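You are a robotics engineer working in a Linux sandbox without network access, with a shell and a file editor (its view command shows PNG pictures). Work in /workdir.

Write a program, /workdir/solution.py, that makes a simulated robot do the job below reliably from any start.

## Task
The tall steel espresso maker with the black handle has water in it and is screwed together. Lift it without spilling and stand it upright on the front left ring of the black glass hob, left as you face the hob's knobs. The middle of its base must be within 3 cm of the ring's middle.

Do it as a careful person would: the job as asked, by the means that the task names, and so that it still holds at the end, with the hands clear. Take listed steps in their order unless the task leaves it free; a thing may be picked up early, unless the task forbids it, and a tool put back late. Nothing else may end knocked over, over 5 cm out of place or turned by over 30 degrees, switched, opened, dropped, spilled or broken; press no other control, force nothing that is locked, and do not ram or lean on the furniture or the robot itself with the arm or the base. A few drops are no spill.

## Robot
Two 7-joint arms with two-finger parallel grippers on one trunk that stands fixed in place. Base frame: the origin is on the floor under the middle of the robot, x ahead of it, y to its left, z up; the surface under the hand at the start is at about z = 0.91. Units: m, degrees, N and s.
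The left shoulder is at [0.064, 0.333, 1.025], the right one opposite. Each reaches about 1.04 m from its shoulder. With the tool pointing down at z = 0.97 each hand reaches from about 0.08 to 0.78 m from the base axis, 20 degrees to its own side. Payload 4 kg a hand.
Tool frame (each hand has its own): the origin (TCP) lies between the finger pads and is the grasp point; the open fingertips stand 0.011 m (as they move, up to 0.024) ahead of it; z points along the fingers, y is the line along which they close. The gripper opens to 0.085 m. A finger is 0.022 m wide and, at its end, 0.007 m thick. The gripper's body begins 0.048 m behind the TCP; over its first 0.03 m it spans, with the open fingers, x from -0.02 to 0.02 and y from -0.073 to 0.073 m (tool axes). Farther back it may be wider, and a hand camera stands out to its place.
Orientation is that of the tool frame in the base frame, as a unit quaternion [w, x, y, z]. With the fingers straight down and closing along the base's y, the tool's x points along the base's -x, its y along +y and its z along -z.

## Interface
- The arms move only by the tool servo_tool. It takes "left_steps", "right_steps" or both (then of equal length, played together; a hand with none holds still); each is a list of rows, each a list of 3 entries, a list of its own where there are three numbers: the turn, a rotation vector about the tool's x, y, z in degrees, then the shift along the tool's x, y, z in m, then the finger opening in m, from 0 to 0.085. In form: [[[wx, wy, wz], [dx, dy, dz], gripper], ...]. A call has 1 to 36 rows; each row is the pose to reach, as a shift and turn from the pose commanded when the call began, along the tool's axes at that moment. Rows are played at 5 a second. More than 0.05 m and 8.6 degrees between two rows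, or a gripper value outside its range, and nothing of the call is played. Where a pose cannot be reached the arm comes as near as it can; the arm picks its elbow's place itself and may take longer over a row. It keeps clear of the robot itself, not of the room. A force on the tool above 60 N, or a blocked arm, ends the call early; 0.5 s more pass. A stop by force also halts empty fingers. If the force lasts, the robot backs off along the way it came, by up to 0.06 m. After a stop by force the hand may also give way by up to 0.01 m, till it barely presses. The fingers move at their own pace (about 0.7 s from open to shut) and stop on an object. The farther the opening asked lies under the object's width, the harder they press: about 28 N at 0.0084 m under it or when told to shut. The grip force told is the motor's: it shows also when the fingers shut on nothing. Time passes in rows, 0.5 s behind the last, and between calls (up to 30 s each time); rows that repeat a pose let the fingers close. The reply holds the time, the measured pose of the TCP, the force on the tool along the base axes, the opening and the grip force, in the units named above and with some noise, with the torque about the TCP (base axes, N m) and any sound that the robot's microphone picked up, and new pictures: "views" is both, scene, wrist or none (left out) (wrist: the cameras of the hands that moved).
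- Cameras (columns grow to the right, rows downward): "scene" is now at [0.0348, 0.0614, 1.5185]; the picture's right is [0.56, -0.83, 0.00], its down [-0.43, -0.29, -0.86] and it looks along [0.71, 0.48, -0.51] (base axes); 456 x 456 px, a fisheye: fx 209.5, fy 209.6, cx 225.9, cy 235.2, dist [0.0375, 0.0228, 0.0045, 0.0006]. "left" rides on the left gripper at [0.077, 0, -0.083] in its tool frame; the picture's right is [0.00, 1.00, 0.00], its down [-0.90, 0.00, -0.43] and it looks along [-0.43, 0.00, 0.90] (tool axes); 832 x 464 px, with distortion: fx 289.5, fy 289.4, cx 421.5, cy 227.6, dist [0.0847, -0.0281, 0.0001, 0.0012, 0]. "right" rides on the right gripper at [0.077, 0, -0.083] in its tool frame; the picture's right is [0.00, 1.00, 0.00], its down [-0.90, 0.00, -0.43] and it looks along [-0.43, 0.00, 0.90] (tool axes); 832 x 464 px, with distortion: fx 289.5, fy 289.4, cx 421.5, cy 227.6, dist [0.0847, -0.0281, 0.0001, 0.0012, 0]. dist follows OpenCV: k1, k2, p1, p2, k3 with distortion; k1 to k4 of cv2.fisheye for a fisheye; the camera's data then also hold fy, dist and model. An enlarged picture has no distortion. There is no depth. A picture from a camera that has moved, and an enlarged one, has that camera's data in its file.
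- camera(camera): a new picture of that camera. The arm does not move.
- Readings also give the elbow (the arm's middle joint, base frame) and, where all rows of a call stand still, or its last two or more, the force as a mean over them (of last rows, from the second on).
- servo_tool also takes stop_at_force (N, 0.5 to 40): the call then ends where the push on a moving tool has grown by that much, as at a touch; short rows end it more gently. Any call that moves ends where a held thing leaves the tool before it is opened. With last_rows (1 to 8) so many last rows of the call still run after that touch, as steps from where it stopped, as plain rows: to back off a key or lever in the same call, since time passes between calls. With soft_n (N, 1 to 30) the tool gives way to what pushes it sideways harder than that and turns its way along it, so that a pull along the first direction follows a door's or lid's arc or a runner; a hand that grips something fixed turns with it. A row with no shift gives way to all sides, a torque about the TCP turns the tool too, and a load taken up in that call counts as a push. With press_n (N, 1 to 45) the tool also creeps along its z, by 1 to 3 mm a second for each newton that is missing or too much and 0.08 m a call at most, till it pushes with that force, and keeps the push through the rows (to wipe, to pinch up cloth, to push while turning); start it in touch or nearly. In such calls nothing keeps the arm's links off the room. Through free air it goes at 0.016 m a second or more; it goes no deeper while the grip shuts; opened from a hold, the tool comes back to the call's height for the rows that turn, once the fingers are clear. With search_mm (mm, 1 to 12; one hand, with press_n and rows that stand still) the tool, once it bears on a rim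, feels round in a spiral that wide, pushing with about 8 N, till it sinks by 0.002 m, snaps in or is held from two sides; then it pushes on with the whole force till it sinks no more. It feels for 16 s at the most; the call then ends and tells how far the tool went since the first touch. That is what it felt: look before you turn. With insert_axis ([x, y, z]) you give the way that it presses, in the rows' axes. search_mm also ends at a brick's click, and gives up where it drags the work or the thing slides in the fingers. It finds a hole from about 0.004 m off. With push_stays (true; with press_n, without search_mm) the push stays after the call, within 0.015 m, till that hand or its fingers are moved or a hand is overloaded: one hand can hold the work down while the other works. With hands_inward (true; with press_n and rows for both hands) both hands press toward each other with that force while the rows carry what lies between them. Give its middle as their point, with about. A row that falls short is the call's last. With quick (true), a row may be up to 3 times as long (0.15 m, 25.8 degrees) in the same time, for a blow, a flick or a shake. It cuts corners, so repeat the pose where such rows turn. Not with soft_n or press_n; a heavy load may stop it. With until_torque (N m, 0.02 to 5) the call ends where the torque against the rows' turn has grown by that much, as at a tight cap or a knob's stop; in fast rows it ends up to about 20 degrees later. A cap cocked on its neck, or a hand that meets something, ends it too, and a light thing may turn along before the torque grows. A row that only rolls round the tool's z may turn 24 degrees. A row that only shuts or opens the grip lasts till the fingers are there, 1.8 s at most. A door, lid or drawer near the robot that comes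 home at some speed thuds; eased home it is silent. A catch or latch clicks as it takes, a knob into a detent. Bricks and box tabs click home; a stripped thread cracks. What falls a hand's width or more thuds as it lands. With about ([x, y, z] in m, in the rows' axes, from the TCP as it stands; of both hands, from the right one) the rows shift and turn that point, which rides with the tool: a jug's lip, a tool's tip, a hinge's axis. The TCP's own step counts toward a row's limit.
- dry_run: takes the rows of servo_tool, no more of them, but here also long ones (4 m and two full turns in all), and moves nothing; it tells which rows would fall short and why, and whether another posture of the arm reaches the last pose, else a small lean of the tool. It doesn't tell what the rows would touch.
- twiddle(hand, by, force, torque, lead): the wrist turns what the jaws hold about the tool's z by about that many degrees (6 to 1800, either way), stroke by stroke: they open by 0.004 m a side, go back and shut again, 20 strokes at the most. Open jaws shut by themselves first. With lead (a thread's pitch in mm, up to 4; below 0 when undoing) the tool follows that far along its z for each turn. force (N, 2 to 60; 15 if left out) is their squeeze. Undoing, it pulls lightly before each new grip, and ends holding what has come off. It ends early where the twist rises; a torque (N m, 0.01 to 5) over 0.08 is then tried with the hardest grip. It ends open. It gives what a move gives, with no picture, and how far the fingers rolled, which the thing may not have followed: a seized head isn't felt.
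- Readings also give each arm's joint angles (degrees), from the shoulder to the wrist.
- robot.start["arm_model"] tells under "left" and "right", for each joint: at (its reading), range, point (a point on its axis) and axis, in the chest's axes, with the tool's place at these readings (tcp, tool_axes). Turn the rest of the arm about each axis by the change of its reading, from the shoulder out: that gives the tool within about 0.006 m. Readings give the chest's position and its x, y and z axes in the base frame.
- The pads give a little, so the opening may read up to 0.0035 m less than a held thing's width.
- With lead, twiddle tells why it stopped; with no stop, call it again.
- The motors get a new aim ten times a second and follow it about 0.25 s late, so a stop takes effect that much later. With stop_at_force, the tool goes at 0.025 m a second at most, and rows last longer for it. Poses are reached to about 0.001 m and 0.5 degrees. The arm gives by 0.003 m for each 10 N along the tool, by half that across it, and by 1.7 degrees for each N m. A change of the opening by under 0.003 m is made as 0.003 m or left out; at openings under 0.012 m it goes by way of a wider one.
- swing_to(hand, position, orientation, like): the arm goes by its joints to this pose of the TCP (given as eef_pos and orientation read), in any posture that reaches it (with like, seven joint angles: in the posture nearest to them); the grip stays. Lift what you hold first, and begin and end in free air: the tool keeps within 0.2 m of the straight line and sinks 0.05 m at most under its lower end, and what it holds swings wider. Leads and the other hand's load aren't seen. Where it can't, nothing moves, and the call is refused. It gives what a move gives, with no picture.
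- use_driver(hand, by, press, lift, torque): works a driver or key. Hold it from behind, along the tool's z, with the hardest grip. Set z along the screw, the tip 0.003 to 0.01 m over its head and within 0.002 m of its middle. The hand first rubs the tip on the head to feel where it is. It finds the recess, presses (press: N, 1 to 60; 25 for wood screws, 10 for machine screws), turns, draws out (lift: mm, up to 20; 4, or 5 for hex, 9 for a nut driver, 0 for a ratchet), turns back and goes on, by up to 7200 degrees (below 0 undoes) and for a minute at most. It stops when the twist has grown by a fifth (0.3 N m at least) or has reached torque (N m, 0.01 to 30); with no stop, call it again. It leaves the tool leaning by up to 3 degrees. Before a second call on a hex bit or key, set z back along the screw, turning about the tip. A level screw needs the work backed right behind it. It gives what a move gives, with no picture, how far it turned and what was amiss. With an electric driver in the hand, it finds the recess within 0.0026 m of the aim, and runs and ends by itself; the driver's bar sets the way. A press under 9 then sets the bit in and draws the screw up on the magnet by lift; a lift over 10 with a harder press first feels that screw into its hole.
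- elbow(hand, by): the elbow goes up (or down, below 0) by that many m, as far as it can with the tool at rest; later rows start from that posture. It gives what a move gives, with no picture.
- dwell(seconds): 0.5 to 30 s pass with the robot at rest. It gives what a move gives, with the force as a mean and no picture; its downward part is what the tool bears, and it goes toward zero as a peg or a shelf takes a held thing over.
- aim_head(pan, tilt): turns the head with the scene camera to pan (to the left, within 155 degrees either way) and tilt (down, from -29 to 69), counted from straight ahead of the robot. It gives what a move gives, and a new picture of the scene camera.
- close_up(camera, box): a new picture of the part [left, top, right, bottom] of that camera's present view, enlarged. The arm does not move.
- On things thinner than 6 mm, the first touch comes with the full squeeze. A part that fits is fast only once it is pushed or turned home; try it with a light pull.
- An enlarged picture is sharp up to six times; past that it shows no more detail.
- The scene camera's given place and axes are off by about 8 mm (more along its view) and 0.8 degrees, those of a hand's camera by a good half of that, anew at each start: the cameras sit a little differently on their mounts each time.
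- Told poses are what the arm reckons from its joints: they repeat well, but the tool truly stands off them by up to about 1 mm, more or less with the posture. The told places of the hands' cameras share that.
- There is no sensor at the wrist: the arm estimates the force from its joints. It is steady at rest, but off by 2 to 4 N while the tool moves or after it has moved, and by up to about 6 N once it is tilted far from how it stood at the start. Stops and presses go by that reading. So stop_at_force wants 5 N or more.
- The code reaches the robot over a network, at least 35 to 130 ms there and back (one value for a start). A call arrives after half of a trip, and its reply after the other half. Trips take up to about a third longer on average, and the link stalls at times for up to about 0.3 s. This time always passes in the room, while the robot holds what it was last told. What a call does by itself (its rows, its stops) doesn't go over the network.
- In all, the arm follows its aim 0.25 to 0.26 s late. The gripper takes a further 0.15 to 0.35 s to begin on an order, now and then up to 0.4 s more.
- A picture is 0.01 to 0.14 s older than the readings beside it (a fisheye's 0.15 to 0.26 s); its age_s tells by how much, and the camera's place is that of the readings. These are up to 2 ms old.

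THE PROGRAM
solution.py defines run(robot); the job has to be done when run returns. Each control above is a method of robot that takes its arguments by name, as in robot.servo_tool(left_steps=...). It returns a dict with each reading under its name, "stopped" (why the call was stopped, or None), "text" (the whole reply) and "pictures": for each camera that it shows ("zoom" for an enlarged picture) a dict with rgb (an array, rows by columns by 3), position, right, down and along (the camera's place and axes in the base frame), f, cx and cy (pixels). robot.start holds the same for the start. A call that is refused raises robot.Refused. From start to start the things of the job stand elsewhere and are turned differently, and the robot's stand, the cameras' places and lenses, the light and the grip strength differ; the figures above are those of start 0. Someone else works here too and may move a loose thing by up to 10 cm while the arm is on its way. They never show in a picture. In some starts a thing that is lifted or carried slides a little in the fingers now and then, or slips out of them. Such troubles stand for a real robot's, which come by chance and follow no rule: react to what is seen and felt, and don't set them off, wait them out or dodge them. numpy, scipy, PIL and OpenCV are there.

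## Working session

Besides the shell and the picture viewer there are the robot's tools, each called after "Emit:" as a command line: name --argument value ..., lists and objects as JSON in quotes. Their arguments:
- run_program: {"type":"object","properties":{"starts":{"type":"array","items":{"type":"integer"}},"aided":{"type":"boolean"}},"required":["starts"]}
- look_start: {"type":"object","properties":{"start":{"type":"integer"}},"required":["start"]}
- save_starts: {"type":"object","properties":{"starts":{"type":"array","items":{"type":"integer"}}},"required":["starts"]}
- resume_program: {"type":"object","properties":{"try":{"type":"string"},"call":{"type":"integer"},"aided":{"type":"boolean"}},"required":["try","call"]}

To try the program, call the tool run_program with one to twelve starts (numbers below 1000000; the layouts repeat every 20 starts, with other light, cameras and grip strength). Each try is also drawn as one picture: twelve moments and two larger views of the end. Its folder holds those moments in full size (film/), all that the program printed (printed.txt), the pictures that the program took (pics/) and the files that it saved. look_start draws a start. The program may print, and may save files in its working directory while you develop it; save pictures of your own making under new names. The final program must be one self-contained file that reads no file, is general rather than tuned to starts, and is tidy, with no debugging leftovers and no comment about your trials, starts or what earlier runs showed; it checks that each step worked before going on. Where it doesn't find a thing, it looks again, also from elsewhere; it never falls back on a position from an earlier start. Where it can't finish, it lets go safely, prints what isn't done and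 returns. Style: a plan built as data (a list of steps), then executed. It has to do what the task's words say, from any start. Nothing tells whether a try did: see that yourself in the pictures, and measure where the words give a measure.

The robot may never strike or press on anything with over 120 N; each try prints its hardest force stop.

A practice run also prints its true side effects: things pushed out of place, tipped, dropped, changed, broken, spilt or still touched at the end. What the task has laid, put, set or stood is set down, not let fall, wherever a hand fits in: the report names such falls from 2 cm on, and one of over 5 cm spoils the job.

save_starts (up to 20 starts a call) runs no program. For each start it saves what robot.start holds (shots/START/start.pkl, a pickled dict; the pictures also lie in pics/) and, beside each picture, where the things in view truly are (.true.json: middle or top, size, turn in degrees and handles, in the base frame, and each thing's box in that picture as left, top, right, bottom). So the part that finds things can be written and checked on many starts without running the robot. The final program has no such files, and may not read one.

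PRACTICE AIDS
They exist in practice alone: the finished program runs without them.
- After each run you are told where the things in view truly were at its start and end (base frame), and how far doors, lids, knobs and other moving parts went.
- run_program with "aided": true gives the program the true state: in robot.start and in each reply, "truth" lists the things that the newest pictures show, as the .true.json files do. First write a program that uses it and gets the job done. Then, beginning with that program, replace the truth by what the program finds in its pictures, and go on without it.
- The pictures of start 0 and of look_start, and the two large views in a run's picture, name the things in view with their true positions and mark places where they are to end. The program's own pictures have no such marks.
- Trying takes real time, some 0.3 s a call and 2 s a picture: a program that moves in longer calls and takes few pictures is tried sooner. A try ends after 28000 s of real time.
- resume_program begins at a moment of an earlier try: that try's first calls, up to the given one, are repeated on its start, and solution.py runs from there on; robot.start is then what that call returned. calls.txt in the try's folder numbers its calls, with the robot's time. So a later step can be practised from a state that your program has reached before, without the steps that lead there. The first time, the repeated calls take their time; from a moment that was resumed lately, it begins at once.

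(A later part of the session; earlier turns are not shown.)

Emit:
run_program --starts '[20001,21003,22005,23008,24009,25010,26013,27014,28016,29018,30019,31007]'

```text
start 20001: the program ran to its end; ended at 135 s after 65 calls; force stops 0; side effects: none; picture: runs/017_start20001/film.png
truly, at the start (base frame, m): espresso maker boiler middle [0.872, -0.171, 0.946], turned -94.0 degrees; front left ring top [0.745, 0.105, 0.912], turned -90.0 degrees; oven mode dial middle [0.325, 0.07, 0.802], turned to 0.0 degrees (shut 0.0, open 270.0); oven temperature dial middle [0.325, -0.27, 0.802], turned to 0.0 degrees (shut 0.0, open 260.0)
truly, at the end (base frame, m): espresso maker boiler middle [0.751, 0.107, 0.946], turned -99.0 degrees; front left ring top [0.745, 0.105, 0.912], turned -90.0 degrees; espresso maker lid middle [0.75, 0.1, 1.08], turned to -0.0 degrees (shut 0.0, open 108.0); espresso maker top middle [0.75, 0.099, 1.024], turned -99.0 degrees; espresso cup middle [0.645, 0.38, 0.938], turned 150.0 degrees; trivet middle [0.7, -0.59, 0.919], turned -90.0 degrees; espresso cup middle [0.75, 0.37, 0.938], turned 110.0 degrees; swing-top jar lid middle [0.934, 0.104, 1.019], turned to 192.0 degrees (shut 0.0, open 192.0); teaspoon middle [0.73, 0.475, 0.917], turned 5.0 degrees; sugar bowl lid middle [0.885, 0.445, 0.986], turned -90.0 degrees; spoon middle [0.71, -0.73, 0.919], turned -5.0 degrees; sugar bowl middle [0.885, 0.445, 0.942], turned -90.0 degrees
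truly, parts that move: oven mode dial turns from 0 (shut) to 270 (open) degrees: 0 at the start, 0 to 0 on the way, 0 at the end; oven temperature dial turns from 0 (shut) to 260 (open) degrees: 0 at the start, 0 to 0 on the way, 0 at the end; top cutlery unit drawer slides from 0 (shut) to 475 (open) mm: 0 at the start, 0 to 0 on the way, 0 at the end; espresso maker lid turns from 0 (shut) to 108 (open) degrees: -0 at the start, -0 to -0 on the way, -0 at the end; swing-top jar lid turns from 0 (shut) to 192 (open) degrees: 192 at the start, 192 to 192 on the way, 192 at the end; swing-top jar clasp turns from 0 (shut) to 75 (open) degrees: 33 at the start, 33 to 33 on the way, 33 at the end; timer start key slides from 0 (shut) to 2 (open) mm: -0 at the start, -0 to -0 on the way, -0 at the end; timer dial turns from 0 (shut) to 300 (open) degrees: 0 at the start, 0 to 0 on the way, 0 at the end
The espresso maker has shifted in the fingers: 2.6 cm down, leaning by 1 degrees.
Step 'carry to the ring' failed: the fingers do not hold the espresso maker squarely round its body
The espresso maker stands on the front left ring, 5 mm off its middle.

start 21003: the program ran to its end; ended at 81 s after 39 calls; force stops 0; side effects: none; picture: runs/017_start21003/film.png
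truly, at the start (base frame, m): espresso maker boiler middle [0.911, -0.207, 0.946], turned -94.0 degrees; front left ring top [0.745, 0.155, 0.912], turned -90.0 degrees; oven mode dial middle [0.325, 0.12, 0.802], turned to 0.0 degrees (shut 0.0, open 270.0); oven temperature dial middle [0.325, -0.22, 0.802], turned to 0.0 degrees (shut 0.0, open 260.0); espresso cup middle [0.645, 0.43, 0.938], turned 150.0 degrees
truly, at the end (base frame, m): espresso maker boiler middle [0.746, 0.156, 0.946], turned -69.0 degrees; front left ring top [0.745, 0.155, 0.912], turned -90.0 degrees; espresso maker lid middle [0.748, 0.149, 1.08], turned to -0.0 degrees (shut 0.0, open 108.0); espresso maker top middle [0.749, 0.148, 1.024], turned -69.0 degrees; espresso cup middle [0.645, 0.43, 0.938], turned 150.0 degrees; espresso cup middle [0.75, 0.42, 0.938], turned 110.0 degrees; teaspoon middle [0.73, 0.525, 0.917], turned 5.0 degrees; saucer middle [0.68, 0.61, 0.918], turned -90.0 degrees; sugar bowl lid middle [0.885, 0.495, 0.986], turned -90.0 degrees; sugar bowl middle [0.885, 0.495, 0.942], turned -90.0 degrees; top cutlery unit drawer middle [0.54, 0.552, 0.78], slid to 0.0 (shut 0.0, open 0.475); swing-top jar lid middle [0.973, 0.068, 1.019], turned to 192.0 degrees (shut 0.0, open 192.0); mug middle [0.86, 0.64, 0.957], turned -140.0 degrees; saucer middle [0.7, 0.75, 0.918], turned -90.0 degrees
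truly, parts that move: oven mode dial turns from 0 (shut) to 270 (open) degrees: 0 at the start, 0 to 0 on the way, 0 at the end; oven temperature dial turns from 0 (shut) to 260 (open) degrees: 0 at the start, 0 to 0 on the way, 0 at the end; top cutlery unit drawer slides from 0 (shut) to 475 (open) mm: 0 at the start, 0 to 0 on the way, 0 at the end; espresso maker lid turns from 0 (shut) to 108 (open) degrees: -0 at the start, -0 to -0 on the way, -0 at the end; swing-top jar lid turns from 0 (shut) to 192 (open) degrees: 192 at the start, 192 to 192 on the way, 192 at the end; swing-top jar clasp turns from 0 (shut) to 75 (open) degrees: 33 at the start, 33 to 33 on the way, 33 at the end; timer start key slides from 0 (shut) to 2 (open) mm: -0 at the start, -0 to -0 on the way, -0 at the end; rear right ring knob turns from 0 (shut) to 285 (open) degrees: 0 at the start, 0 to 0 on the way, 0 at the end
The espresso maker stands on the front left ring, 2 mm off its middle.

start 22005: the program ran to its end; ended at 84 s after 41 calls; force stops 0; side effects: none; picture: runs/017_start22005/film.png
truly, at the start (base frame, m): espresso maker boiler middle [0.911, -0.221, 0.946], turned -94.0 degrees; front left ring top [0.745, 0.155, 0.912], turned -90.0 degrees; oven mode dial middle [0.325, 0.12, 0.802], turned to 0.0 degrees (shut 0.0, open 270.0); espresso cup middle [0.645, 0.43, 0.938], turned 150.0 degrees; oven temperature dial middle [0.325, -0.22, 0.802], turned to 0.0 degrees (shut 0.0, open 260.0); espresso cup middle [0.75, 0.42, 0.938], turned 110.0 degrees
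truly, at the end (base frame, m): espresso maker boiler middle [0.745, 0.155, 0.946], turned -64.0 degrees; front left ring top [0.745, 0.155, 0.912], turned -90.0 degrees; espresso maker lid middle [0.749, 0.148, 1.08], turned to -0.0 degrees (shut 0.0, open 108.0); espresso maker top middle [0.749, 0.147, 1.024], turned -64.0 degrees; espresso cup middle [0.645, 0.43, 0.938], turned 150.0 degrees; espresso cup middle [0.75, 0.42, 0.938], turned 110.0 degrees; teaspoon middle [0.73, 0.525, 0.917], turned 5.0 degrees; saucer middle [0.68, 0.61, 0.918], turned -90.0 degrees; sugar bowl lid middle [0.885, 0.495, 0.986], turned -90.0 degrees; sugar bowl middle [0.885, 0.495, 0.942], turned -90.0 degrees; top cutlery unit drawer middle [0.54, 0.552, 0.78], slid to 0.0 (shut 0.0, open 0.475); mug middle [0.86, 0.64, 0.957], turned -140.0 degrees; swing-top jar lid middle [0.973, 0.053, 1.019], turned to 192.0 degrees (shut 0.0, open 192.0); saucer middle [0.7, 0.75, 0.918], turned -90.0 degrees
truly, parts that move: oven mode dial turns from 0 (shut) to 270 (open) degrees: 0 at the start, 0 to 0 on the way, 0 at the end; oven temperature dial turns from 0 (shut) to 260 (open) degrees: 0 at the start, 0 to 0 on the way, 0 at the end; top cutlery unit drawer slides from 0 (shut) to 475 (open) mm: 0 at the start, 0 to 0 on the way, 0 at the end; espresso maker lid turns from 0 (shut) to 108 (open) degrees: -0 at the start, -0 to -0 on the way, -0 at the end; swing-top jar lid turns from 0 (shut) to 192 (open) degrees: 192 at the start, 192 to 192 on the way, 192 at the end; swing-top jar clasp turns from 0 (shut) to 75 (open) degrees: 33 at the start, 33 to 33 on the way, 33 at the end; timer start key slides from 0 (shut) to 2 (open) mm: -0 at the start, -0 to -0 on the way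, -0 at the end; rear right ring knob turns from 0 (shut) to 285 (open) degrees: 0 at the start, 0 to 0 on the way, 0 at the end
The espresso maker stands on the front left ring, 1 mm off its middle.

start 23008: the program ran to its end; ended at 84 s after 40 calls; force stops 0; side effects: none; picture: runs/017_start23008/film.png
truly, at the start (base frame, m): espresso maker boiler middle [0.911, -0.113, 0.946], turned -94.0 degrees; front left ring top [0.745, 0.205, 0.912], turned -90.0 degrees; oven mode dial middle [0.325, 0.17, 0.802], turned to 0.0 degrees (shut 0.0, open 270.0); oven temperature dial middle [0.325, -0.17, 0.802], turned to 0.0 degrees (shut 0.0, open 260.0); espresso cup middle [0.645, 0.48, 0.938], turned 150.0 degrees
truly, at the end (base frame, m): espresso maker boiler middle [0.747, 0.205, 0.946], turned -69.0 degrees; front left ring top [0.745, 0.205, 0.912], turned -90.0 degrees; espresso maker lid middle [0.749, 0.198, 1.08], turned to -0.0 degrees (shut 0.0, open 108.0); espresso maker top middle [0.75, 0.197, 1.024], turned -69.0 degrees; espresso cup middle [0.645, 0.48, 0.938], turned 150.0 degrees; espresso cup middle [0.75, 0.47, 0.938], turned 110.0 degrees; teaspoon middle [0.73, 0.575, 0.917], turned 5.0 degrees; saucer middle [0.68, 0.66, 0.918], turned -90.0 degrees; sugar bowl lid middle [0.885, 0.545, 0.986], turned -90.0 degrees; sugar bowl middle [0.885, 0.545, 0.942], turned -90.0 degrees; swing-top jar lid middle [0.973, 0.161, 1.019], turned to 192.0 degrees (shut 0.0, open 192.0); top cutlery unit drawer middle [0.54, 0.602, 0.78], slid to 0.0 (shut 0.0, open 0.475)
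truly, parts that move: oven mode dial turns from 0 (shut) to 270 (open) degrees: 0 at the start, 0 to 0 on the way, 0 at the end; oven temperature dial turns from 0 (shut) to 260 (open) degrees: 0 at the start, 0 to 0 on the way, 0 at the end; top cutlery unit drawer slides from 0 (shut) to 475 (open) mm: 0 at the start, 0 to 0 on the way, 0 at the end; espresso maker lid turns from 0 (shut) to 108 (open) degrees: -0 at the start, -0 to -0 on the way, -0 at the end; swing-top jar lid turns from 0 (shut) to 192 (open) degrees: 192 at the start, 192 to 192 on the way, 192 at the end; swing-top jar clasp turns from 0 (shut) to 75 (open) degrees: 33 at the start, 33 to 33 on the way, 33 at the end; timer start key slides from 0 (shut) to 2 (open) mm: -0 at the start, -0 to -0 on the way, -0 at the end; rear right ring knob turns from 0 (shut) to 285 (open) degrees: 0 at the start, 0 to 0 on the way, 0 at the end
The espresso maker stands on the front left ring, 1 mm off its middle.

start 24009: the program ran to its end; ended at 81 s after 41 calls; force stops 0; side effects: none; picture: runs/017_start24009/film.png
truly, at the start (base frame, m): espresso maker boiler middle [0.861, -0.306, 0.946], turned -94.0 degrees; front left ring top [0.695, 0.155, 0.912], turned -90.0 degrees; oven mode dial middle [0.275, 0.12, 0.802], turned to 0.0 degrees (shut 0.0, open 270.0); espresso cup middle [0.595, 0.43, 0.938], turned 150.0 degrees; cloth cupboard drawer middle [0.489, -0.731, 0.779], slid to 0.0 (shut 0.0, open 0.475); espresso cup middle [0.7, 0.42, 0.938], turned 110.0 degrees; trivet middle [0.65, -0.54, 0.919], turned -90.0 degrees; sponge middle [0.61, -0.78, 0.926]
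truly, at the end (base frame, m): espresso maker boiler middle [0.699, 0.157, 0.946], turned -64.0 degrees; front left ring top [0.695, 0.155, 0.912], turned -90.0 degrees; espresso maker lid middle [0.703, 0.15, 1.08], turned to -0.0 degrees (shut 0.0, open 108.0); espresso maker top middle [0.703, 0.15, 1.024], turned -64.0 degrees; espresso cup middle [0.595, 0.43, 0.938], turned 150.0 degrees; espresso cup middle [0.7, 0.42, 0.938], turned 110.0 degrees; teaspoon middle [0.68, 0.525, 0.917], turned 5.0 degrees; saucer middle [0.63, 0.61, 0.918], turned -90.0 degrees; sugar bowl lid middle [0.835, 0.495, 0.986], turned -90.0 degrees; sugar bowl middle [0.835, 0.495, 0.942], turned -90.0 degrees; mug middle [0.81, 0.64, 0.957], turned -140.0 degrees; saucer middle [0.65, 0.75, 0.918], turned -90.0 degrees; top cutlery unit drawer middle [0.49, 0.552, 0.78], slid to 0.0 (shut 0.0, open 0.475)
truly, parts that move: oven mode dial turns from 0 (shut) to 270 (open) degrees: 0 at the start, 0 to 0 on the way, 0 at the end; cloth cupboard drawer slides from 0 (shut) to 475 (open) mm: 0 at the start, 0 to 0 on the way, 0 at the end; top cutlery unit drawer slides from 0 (shut) to 475 (open) mm: 0 at the start, 0 to 0 on the way, 0 at the end; espresso maker lid turns from 0 (shut) to 108 (open) degrees: -0 at the start, -0 to -0 on the way, -0 at the end; swing-top jar lid turns from 0 (shut) to 192 (open) degrees: 192 at the start, 192 to 192 on the way, 192 at the end; swing-top jar clasp turns from 0 (shut) to 75 (open) degrees: 33 at the start, 33 to 33 on the way, 33 at the end; rear right ring knob turns from 0 (shut) to 285 (open) degrees: 0 at the start, 0 to 0 on the way, 0 at the end; timer start key slides from 0 (shut) to 2 (open) mm: -0 at the start, -0 to -0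 on the way, -0 at the end
The espresso maker stands on the front left ring, 5 mm off its middle.

start 25010: the program ran to its end; ended at 81 s after 39 calls; force stops 0; side effects: none; picture: runs/017_start25010/film.png
truly, at the start (base frame, m): espresso maker boiler middle [0.861, -0.216, 0.946], turned -94.0 degrees; front left ring top [0.695, 0.155, 0.912], turned -90.0 degrees; oven temperature dial middle [0.275, -0.22, 0.802], turned to 0.0 degrees (shut 0.0, open 260.0); espresso cup middle [0.595, 0.43, 0.938], turned 150.0 degrees; oven mode dial middle [0.275, 0.12, 0.802], turned to 0.0 degrees (shut 0.0, open 270.0); espresso cup middle [0.7, 0.42, 0.938], turned 110.0 degrees; espresso maker lid middle [0.86, -0.224, 1.08], turned to -0.0 degrees (shut 0.0, open 108.0); espresso maker top middle [0.86, -0.225, 1.024], turned -94.0 degrees
truly, at the end (base frame, m): espresso maker boiler middle [0.696, 0.157, 0.946], turned -69.0 degrees; front left ring top [0.695, 0.155, 0.912], turned -90.0 degrees; espresso maker lid middle [0.699, 0.15, 1.08], turned to -0.0 degrees (shut 0.0, open 108.0); espresso maker top middle [0.7, 0.149, 1.024], turned -69.0 degrees; espresso cup middle [0.595, 0.43, 0.938], turned 150.0 degrees; espresso cup middle [0.7, 0.42, 0.938], turned 110.0 degrees; teaspoon middle [0.68, 0.525, 0.917], turned 5.0 degrees; saucer middle [0.63, 0.61, 0.918], turned -90.0 degrees; sugar bowl lid middle [0.835, 0.495, 0.986], turned -90.0 degrees; sugar bowl middle [0.835, 0.495, 0.942], turned -90.0 degrees; mug middle [0.81, 0.64, 0.957], turned -140.0 degrees; saucer middle [0.65, 0.75, 0.918], turned -90.0 degrees; top cutlery unit drawer middle [0.49, 0.552, 0.78], slid to 0.0 (shut 0.0, open 0.475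); swing-top jar lid middle [0.923, 0.058, 1.019], turned to 192.0 degrees (shut 0.0, open 192.0)
truly, parts that move: oven temperature dial turns from 0 (shut) to 260 (open) degrees: 0 at the start, 0 to 0 on the way, 0 at the end; oven mode dial turns from 0 (shut) to 270 (open) degrees: 0 at the start, 0 to 0 on the way, 0 at the end; espresso maker lid turns from 0 (shut) to 108 (open) degrees: -0 at the start, -0 to -0 on the way, -0 at the end; top cutlery unit drawer slides from 0 (shut) to 475 (open) mm: 0 at the start, 0 to 0 on the way, 0 at the end; swing-top jar lid turns from 0 (shut) to 192 (open) degrees: 192 at the start, 192 to 192 on the way, 192 at the end; swing-top jar clasp turns from 0 (shut) to 75 (open) degrees: 33 at the start, 33 to 33 on the way, 33 at the end; timer start key slides from 0 (shut) to 2 (open) mm: -0 at the start, -0 to -0 on the way, -0 at the end; timer dial turns from 0 (shut) to 300 (open) degrees: 0 at the start, 0 to 0 on the way, 0 at the end
The espresso maker stands on the front left ring, 4 mm off its middle.

start 26013: the program ran to its end; ended at 84 s after 39 calls; force stops 0; side effects: none; picture: runs/017_start26013/film.png
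truly, at the start (base frame, m): espresso maker boiler middle [0.861, -0.209, 0.946], turned -94.0 degrees; front left ring top [0.695, 0.205, 0.912], turned -90.0 degrees; oven mode dial middle [0.275, 0.17, 0.802], turned to 0.0 degrees (shut 0.0, open 270.0); oven temperature dial middle [0.275, -0.17, 0.802], turned to 0.0 degrees (shut 0.0, open 260.0); espresso cup middle [0.595, 0.48, 0.938], turned 150.0 degrees; trivet middle [0.65, -0.49, 0.919], turned -90.0 degrees; espresso maker lid middle [0.86, -0.217, 1.08], turned to -0.0 degrees (shut 0.0, open 108.0)
truly, at the end (base frame, m): espresso maker boiler middle [0.695, 0.207, 0.946], turned -54.0 degrees; front left ring top [0.695, 0.205, 0.912], turned -90.0 degrees; espresso maker lid middle [0.699, 0.2, 1.08], turned to -0.0 degrees (shut 0.0, open 108.0); espresso maker top middle [0.7, 0.2, 1.024], turned -54.0 degrees; espresso cup middle [0.595, 0.48, 0.938], turned 150.0 degrees; espresso cup middle [0.7, 0.47, 0.938], turned 110.0 degrees; teaspoon middle [0.68, 0.575, 0.917], turned 5.0 degrees; sugar bowl lid middle [0.835, 0.545, 0.986], turned -90.0 degrees; saucer middle [0.63, 0.66, 0.918], turned -90.0 degrees; sugar bowl middle [0.835, 0.545, 0.942], turned -90.0 degrees; mug middle [0.81, 0.69, 0.957], turned -140.0 degrees; swing-top jar lid middle [0.923, 0.065, 1.019], turned to 192.0 degrees (shut 0.0, open 192.0)
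truly, parts that move: oven mode dial turns from 0 (shut) to 270 (open) degrees: 0 at the start, 0 to 0 on the way, 0 at the end; oven temperature dial turns from 0 (shut) to 260 (open) degrees: 0 at the start, 0 to 0 on the way, 0 at the end; espresso maker lid turns from 0 (shut) to 108 (open) degrees: -0 at the start, -0 to -0 on the way, -0 at the end; swing-top jar lid turns from 0 (shut) to 192 (open) degrees: 192 at the start, 192 to 192 on the way, 192 at the end; swing-top jar clasp turns from 0 (shut) to 75 (open) degrees: 33 at the start, 33 to 33 on the way, 33 at the end; timer start key slides from 0 (shut) to 2 (open) mm: -0 at the start, -0 to -0 on the way, -0 at the end; rear right ring knob turns from 0 (shut) to 285 (open) degrees: 0 at the start, 0 to 0 on the way, 0 at the end; front right ring knob turns from 0 (shut) to 285 (open) degrees: 0 at the start, 0 to 0 on the way, 0 at the end
The espresso maker stands on the front left ring, 2 mm off its middle.

start 27014: the program ran to its end; ended at 80 s after 39 calls; force stops 0; side effects: none; picture: runs/017_start27014/film.png
truly, at the start (base frame, m): espresso maker boiler middle [0.861, -0.265, 0.946], turned -94.0 degrees; front left ring top [0.695, 0.155, 0.912], turned -90.0 degrees; espresso cup middle [0.595, 0.43, 0.938], turned 150.0 degrees; oven mode dial middle [0.275, 0.12, 0.802], turned to 0.0 degrees (shut 0.0, open 270.0); oven temperature dial middle [0.275, -0.22, 0.802], turned to 0.0 degrees (shut 0.0, open 260.0); espresso cup middle [0.7, 0.42, 0.938], turned 110.0 degrees
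truly, at the end (base frame, m): espresso maker boiler middle [0.699, 0.156, 0.946], turned -69.0 degrees; front left ring top [0.695, 0.155, 0.912], turned -90.0 degrees; espresso maker lid middle [0.701, 0.149, 1.08], turned to -0.0 degrees (shut 0.0, open 108.0); espresso maker top middle [0.702, 0.148, 1.024], turned -69.0 degrees; espresso cup middle [0.595, 0.43, 0.938], turned 150.0 degrees; espresso cup middle [0.7, 0.42, 0.938], turned 110.0 degrees; teaspoon middle [0.68, 0.525, 0.917], turned 5.0 degrees; saucer middle [0.63, 0.61, 0.918], turned -90.0 degrees; sugar bowl lid middle [0.835, 0.495, 0.986], turned -90.0 degrees; sugar bowl middle [0.835, 0.495, 0.942], turned -90.0 degrees; mug middle [0.81, 0.64, 0.957], turned -140.0 degrees; saucer middle [0.65, 0.75, 0.918], turned -90.0 degrees; top cutlery unit drawer middle [0.49, 0.552, 0.78], slid to 0.0 (shut 0.0, open 0.475)
truly, parts that move: oven mode dial turns from 0 (shut) to 270 (open) degrees: 0 at the start, 0 to 0 on the way, 0 at the end; oven temperature dial turns from 0 (shut) to 260 (open) degrees: 0 at the start, 0 to 0 on the way, 0 at the end; top cutlery unit drawer slides from 0 (shut) to 475 (open) mm: 0 at the start, 0 to 0 on the way, 0 at the end; espresso maker lid turns from 0 (shut) to 108 (open) degrees: -0 at the start, -0 to -0 on the way, -0 at the end; swing-top jar lid turns from 0 (shut) to 192 (open) degrees: 192 at the start, 192 to 192 on the way, 192 at the end; swing-top jar clasp turns from 0 (shut) to 75 (open) degrees: 33 at the start, 33 to 33 on the way, 33 at the end; timer start key slides from 0 (shut) to 2 (open) mm: -0 at the start, -0 to -0 on the way, -0 at the end; rear right ring knob turns from 0 (shut) to 285 (open) degrees: 0 at the start,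 0 to 0 on the way, 0 at the end
The espresso maker stands on the front left ring, 3 mm off its middle.

start 28016: the program ran to its end; ended at 84 s after 41 calls; force stops 0; side effects: none; picture: runs/017_start28016/film.png
truly, at the start (base frame, m): espresso maker boiler middle [0.861, -0.273, 0.946], turned -94.0 degrees; front left ring top [0.695, 0.155, 0.912], turned -90.0 degrees; oven mode dial middle [0.275, 0.12, 0.802], turned to 0.0 degrees (shut 0.0, open 270.0); espresso cup middle [0.595, 0.43, 0.938], turned 150.0 degrees; oven temperature dial middle [0.275, -0.22, 0.802], turned to 0.0 degrees (shut 0.0, open 260.0); espresso cup middle [0.7, 0.42, 0.938], turned 110.0 degrees
truly, at the end (base frame, m): espresso maker boiler middle [0.697, 0.157, 0.946], turned -69.0 degrees; front left ring top [0.695, 0.155, 0.912], turned -90.0 degrees; espresso maker lid middle [0.7, 0.149, 1.08], turned to -0.0 degrees (shut 0.0, open 108.0); espresso maker top middle [0.7, 0.148, 1.024], turned -69.0 degrees; espresso cup middle [0.595, 0.43, 0.938], turned 150.0 degrees; espresso cup middle [0.7, 0.42, 0.938], turned 110.0 degrees; teaspoon middle [0.68, 0.525, 0.917], turned 5.0 degrees; saucer middle [0.63, 0.61, 0.918], turned -90.0 degrees; sugar bowl lid middle [0.835, 0.495, 0.986], turned -90.0 degrees; sugar bowl middle [0.835, 0.495, 0.942], turned -90.0 degrees; mug middle [0.81, 0.64, 0.957], turned -140.0 degrees; saucer middle [0.65, 0.75, 0.918], turned -90.0 degrees; top cutlery unit drawer middle [0.49, 0.552, 0.78], slid to 0.0 (shut 0.0, open 0.475)
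truly, parts that move: oven mode dial turns from 0 (shut) to 270 (open) degrees: 0 at the start, 0 to 0 on the way, 0 at the end; oven temperature dial turns from 0 (shut) to 260 (open) degrees: 0 at the start, 0 to 0 on the way, 0 at the end; top cutlery unit drawer slides from 0 (shut) to 475 (open) mm: 0 at the start, 0 to 0 on the way, 0 at the end; espresso maker lid turns from 0 (shut) to 108 (open) degrees: -0 at the start, -0 to -0 on the way, -0 at the end; swing-top jar lid turns from 0 (shut) to 192 (open) degrees: 192 at the start, 192 to 192 on the way, 192 at the end; swing-top jar clasp turns from 0 (shut) to 75 (open) degrees: 33 at the start, 33 to 33 on the way, 33 at the end; rear right ring knob turns from 0 (shut) to 285 (open) degrees: 0 at the start, 0 to 0 on the way, 0 at the end; timer start key slides from 0 (shut) to 2 (open) mm: -0 at the start, -0 to -0 on the way, -0 at the end
The espresso maker stands on the front left ring, 2 mm off its middle.

start 29018: the program ran to its end; ended at 74 s after 35 calls; force stops 0; side effects: none; picture: runs/017_start29018/film.png
truly, at the start (base frame, m): espresso maker boiler middle [0.861, -0.007, 0.946], turned -94.0 degrees; front left ring top [0.695, 0.205, 0.912], turned -90.0 degrees; espresso cup middle [0.595, 0.48, 0.938], turned 150.0 degrees; espresso cup middle [0.7, 0.47, 0.938], turned 110.0 degrees; oven temperature dial middle [0.275, -0.17, 0.802], turned to 0.0 degrees (shut 0.0, open 260.0); teaspoon middle [0.68, 0.575, 0.917], turned 5.0 degrees; saucer middle [0.63, 0.66, 0.918], turned -90.0 degrees; oven mode dial middle [0.275, 0.17, 0.802], turned to 0.0 degrees (shut 0.0, open 270.0); top cutlery unit drawer middle [0.49, 0.602, 0.78], slid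 to 0.0 (shut 0.0, open 0.475); sugar bowl lid middle [0.835, 0.545, 0.986], turned -90.0 degrees; sugar bowl middle [0.835, 0.545, 0.942], turned -90.0 degrees; swing-top jar lid middle [0.923, 0.268, 1.019], turned to 192.0 degrees (shut 0.0, open 192.0)
truly, at the end (base frame, m): espresso maker boiler middle [0.698, 0.203, 0.946], turned -94.0 degrees; front left ring top [0.695, 0.205, 0.912], turned -90.0 degrees; espresso maker lid middle [0.697, 0.196, 1.08], turned to -0.0 degrees (shut 0.0, open 108.0); espresso maker top middle [0.697, 0.195, 1.024], turned -94.0 degrees; trivet middle [0.65, -0.49, 0.919], turned -90.0 degrees; espresso cup middle [0.595, 0.48, 0.938], turned 150.0 degrees; espresso cup middle [0.7, 0.47, 0.938], turned 110.0 degrees; spoon middle [0.66, -0.63, 0.919], turned -5.0 degrees; sponge middle [0.61, -0.73, 0.926]; swing-top jar lid middle [0.923, 0.268, 1.019], turned to 192.0 degrees (shut 0.0, open 192.0); teaspoon middle [0.68, 0.575, 0.917], turned 5.0 degrees; sugar bowl lid middle [0.835, 0.545, 0.986], turned -90.0 degrees; milk pan middle [0.86, -0.72, 0.959], turned -80.0 degrees; sugar bowl middle [0.835, 0.545, 0.942], turned -90.0 degrees
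truly, parts that move: oven temperature dial turns from 0 (shut) to 260 (open) degrees: 0 at the start, 0 to 0 on the way, 0 at the end; oven mode dial turns from 0 (shut) to 270 (open) degrees: 0 at the start, 0 to 0 on the way, 0 at the end; top cutlery unit drawer slides from 0 (shut) to 475 (open) mm: 0 at the start, 0 to 0 on the way, 0 at the end; swing-top jar lid turns from 0 (shut) to 192 (open) degrees: 192 at the start, 192 to 192 on the way, 192 at the end; espresso maker lid turns from 0 (shut) to 108 (open) degrees: -0 at the start, -0 to -0 on the way, -0 at the end; swing-top jar clasp turns from 0 (shut) to 75 (open) degrees: 33 at the start, 33 to 33 on the way, 33 at the end; timer dial turns from 0 (shut) to 300 (open) degrees: 0 at the start, 0 to 0 on the way, 0 at the end; rear left ring knob turns from 0 (shut) to 285 (open) degrees: 0 at the start, 0 to 0 on the way, 0 at the end
The espresso maker stands on the front left ring, 3 mm off its middle.

start 30019: the program ran to its end; ended at 72 s after 35 calls; force stops 0; side effects: none; picture: runs/017_start30019/film.png
truly, at the start (base frame, m): espresso maker boiler middle [0.861, 0.069, 0.946], turned -94.0 degrees; front left ring top [0.695, 0.205, 0.912], turned -90.0 degrees; espresso cup middle [0.595, 0.48, 0.938], turned 150.0 degrees; oven temperature dial middle [0.275, -0.17, 0.802], turned to 0.0 degrees (shut 0.0, open 260.0); espresso cup middle [0.7, 0.47, 0.938], turned 110.0 degrees; oven mode dial middle [0.275, 0.17, 0.802], turned to 0.0 degrees (shut 0.0, open 270.0); teaspoon middle [0.68, 0.575, 0.917], turned 5.0 degrees; saucer middle [0.63, 0.66, 0.918], turned -90.0 degrees; trivet middle [0.65, -0.49, 0.919], turned -90.0 degrees; top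 cutlery unit drawer middle [0.49, 0.602, 0.78], slid to 0.0 (shut 0.0, open 0.475)
truly, at the end (base frame, m): espresso maker boiler middle [0.696, 0.203, 0.946], turned -94.0 degrees; front left ring top [0.695, 0.205, 0.912], turned -90.0 degrees; espresso maker lid middle [0.695, 0.196, 1.08], turned to -0.0 degrees (shut 0.0, open 108.0); espresso maker top middle [0.695, 0.195, 1.024], turned -94.0 degrees; trivet middle [0.65, -0.49, 0.919], turned -90.0 degrees; espresso cup middle [0.595, 0.48, 0.938], turned 150.0 degrees; espresso cup middle [0.7, 0.47, 0.938], turned 110.0 degrees; spoon middle [0.66, -0.63, 0.919], turned -5.0 degrees; sponge middle [0.61, -0.73, 0.926]; swing-top jar lid middle [0.923, 0.343, 1.019], turned to 192.0 degrees (shut 0.0, open 192.0); teaspoon middle [0.68, 0.575, 0.917], turned 5.0 degrees; sugar bowl lid middle [0.835, 0.545, 0.986], turned -90.0 degrees; milk pan middle [0.86, -0.72, 0.959], turned -80.0 degrees; sugar bowl middle [0.835, 0.545, 0.942], turned -90.0 degrees
truly, parts that move: oven temperature dial turns from 0 (shut) to 260 (open) degrees: 0 at the start, 0 to 0 on the way, 0 at the end; oven mode dial turns from 0 (shut) to 270 (open) degrees: 0 at the start, 0 to 0 on the way, 0 at the end; top cutlery unit drawer slides from 0 (shut) to 475 (open) mm: 0 at the start, 0 to 0 on the way, 0 at the end; swing-top jar lid turns from 0 (shut) to 192 (open) degrees: 192 at the start, 192 to 192 on the way, 192 at the end; espresso maker lid turns from 0 (shut) to 108 (open) degrees: -0 at the start, -0 to -0 on the way, -0 at the end; swing-top jar clasp turns from 0 (shut) to 75 (open) degrees: 33 at the start, 33 to 33 on the way, 33 at the end; rear left ring knob turns from 0 (shut) to 285 (open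) degrees: 0 at the start, 0 to 0 on the way, 0 at the end; timer dial turns from 0 (shut) to 300 (open) degrees: 0 at the start, 0 to 0 on the way, 0 at the end
The espresso maker stands on the front left ring, 2 mm off its middle.

start 31007: the program ran to its end; ended at 81 s after 36 calls; force stops 0; side effects: none; picture: runs/017_start31007/film.png
truly, at the start (base frame, m): espresso maker boiler middle [0.778, -0.171, 0.946], turned -94.0 degrees; front left ring top [0.695, 0.105, 0.912], turned -90.0 degrees; oven temperature dial middle [0.275, -0.27, 0.802], turned to 0.0 degrees (shut 0.0, open 260.0); espresso maker lid middle [0.777, -0.179, 1.08], turned to -0.0 degrees (shut 0.0, open 108.0); espresso maker top middle [0.777, -0.18, 1.024], turned -94.0 degrees; oven mode dial middle [0.275, 0.07, 0.802], turned to 0.0 degrees (shut 0.0, open 270.0); espresso cup middle [0.595, 0.38, 0.938], turned 150.0 degrees
truly, at the end (base frame, m): espresso maker boiler middle [0.693, 0.102, 0.946], turned -99.0 degrees; front left ring top [0.695, 0.105, 0.912], turned -90.0 degrees; espresso maker lid middle [0.692, 0.094, 1.08], turned to -0.0 degrees (shut 0.0, open 108.0); espresso maker top middle [0.692, 0.093, 1.024], turned -99.0 degrees; espresso cup middle [0.595, 0.38, 0.938], turned 150.0 degrees; trivet middle [0.65, -0.59, 0.919], turned -90.0 degrees; espresso cup middle [0.7, 0.37, 0.938], turned 110.0 degrees; swing-top jar lid middle [0.841, 0.104, 1.019], turned to 192.0 degrees (shut 0.0, open 192.0); teaspoon middle [0.68, 0.475, 0.917], turned 5.0 degrees; spoon middle [0.66, -0.73, 0.919], turned -5.0 degrees; sugar bowl lid middle [0.835, 0.445, 0.986], turned -90.0 degrees; sugar bowl middle [0.835, 0.445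, 0.942], turned -90.0 degrees; swing-top coffee jar middle [0.877, -0.003, 0.977], turned -71.0 degrees
truly, parts that move: oven temperature dial turns from 0 (shut) to 260 (open) degrees: 0 at the start, 0 to 0 on the way, 0 at the end; espresso maker lid turns from 0 (shut) to 108 (open) degrees: -0 at the start, -0 to -0 on the way, -0 at the end; oven mode dial turns from 0 (shut) to 270 (open) degrees: 0 at the start, 0 to 0 on the way, 0 at the end; top cutlery unit drawer slides from 0 (shut) to 475 (open) mm: 0 at the start, 0 to 0 on the way, 0 at the end; swing-top jar lid turns from 0 (shut) to 192 (open) degrees: 192 at the start, 192 to 192 on the way, 192 at the end; swing-top jar clasp turns from 0 (shut) to 75 (open) degrees: 33 at the start, 33 to 33 on the way, 33 at the end; timer start key slides from 0 (shut) to 2 (open) mm: -0 at the start, -0 to -0 on the way, -0 at the end; timer dial turns from 0 (shut) to 300 (open) degrees: 0 at the start, 0 to 0 on the way, 0 at the end
The espresso maker stands on the front left ring, 3 mm off its middle.
```

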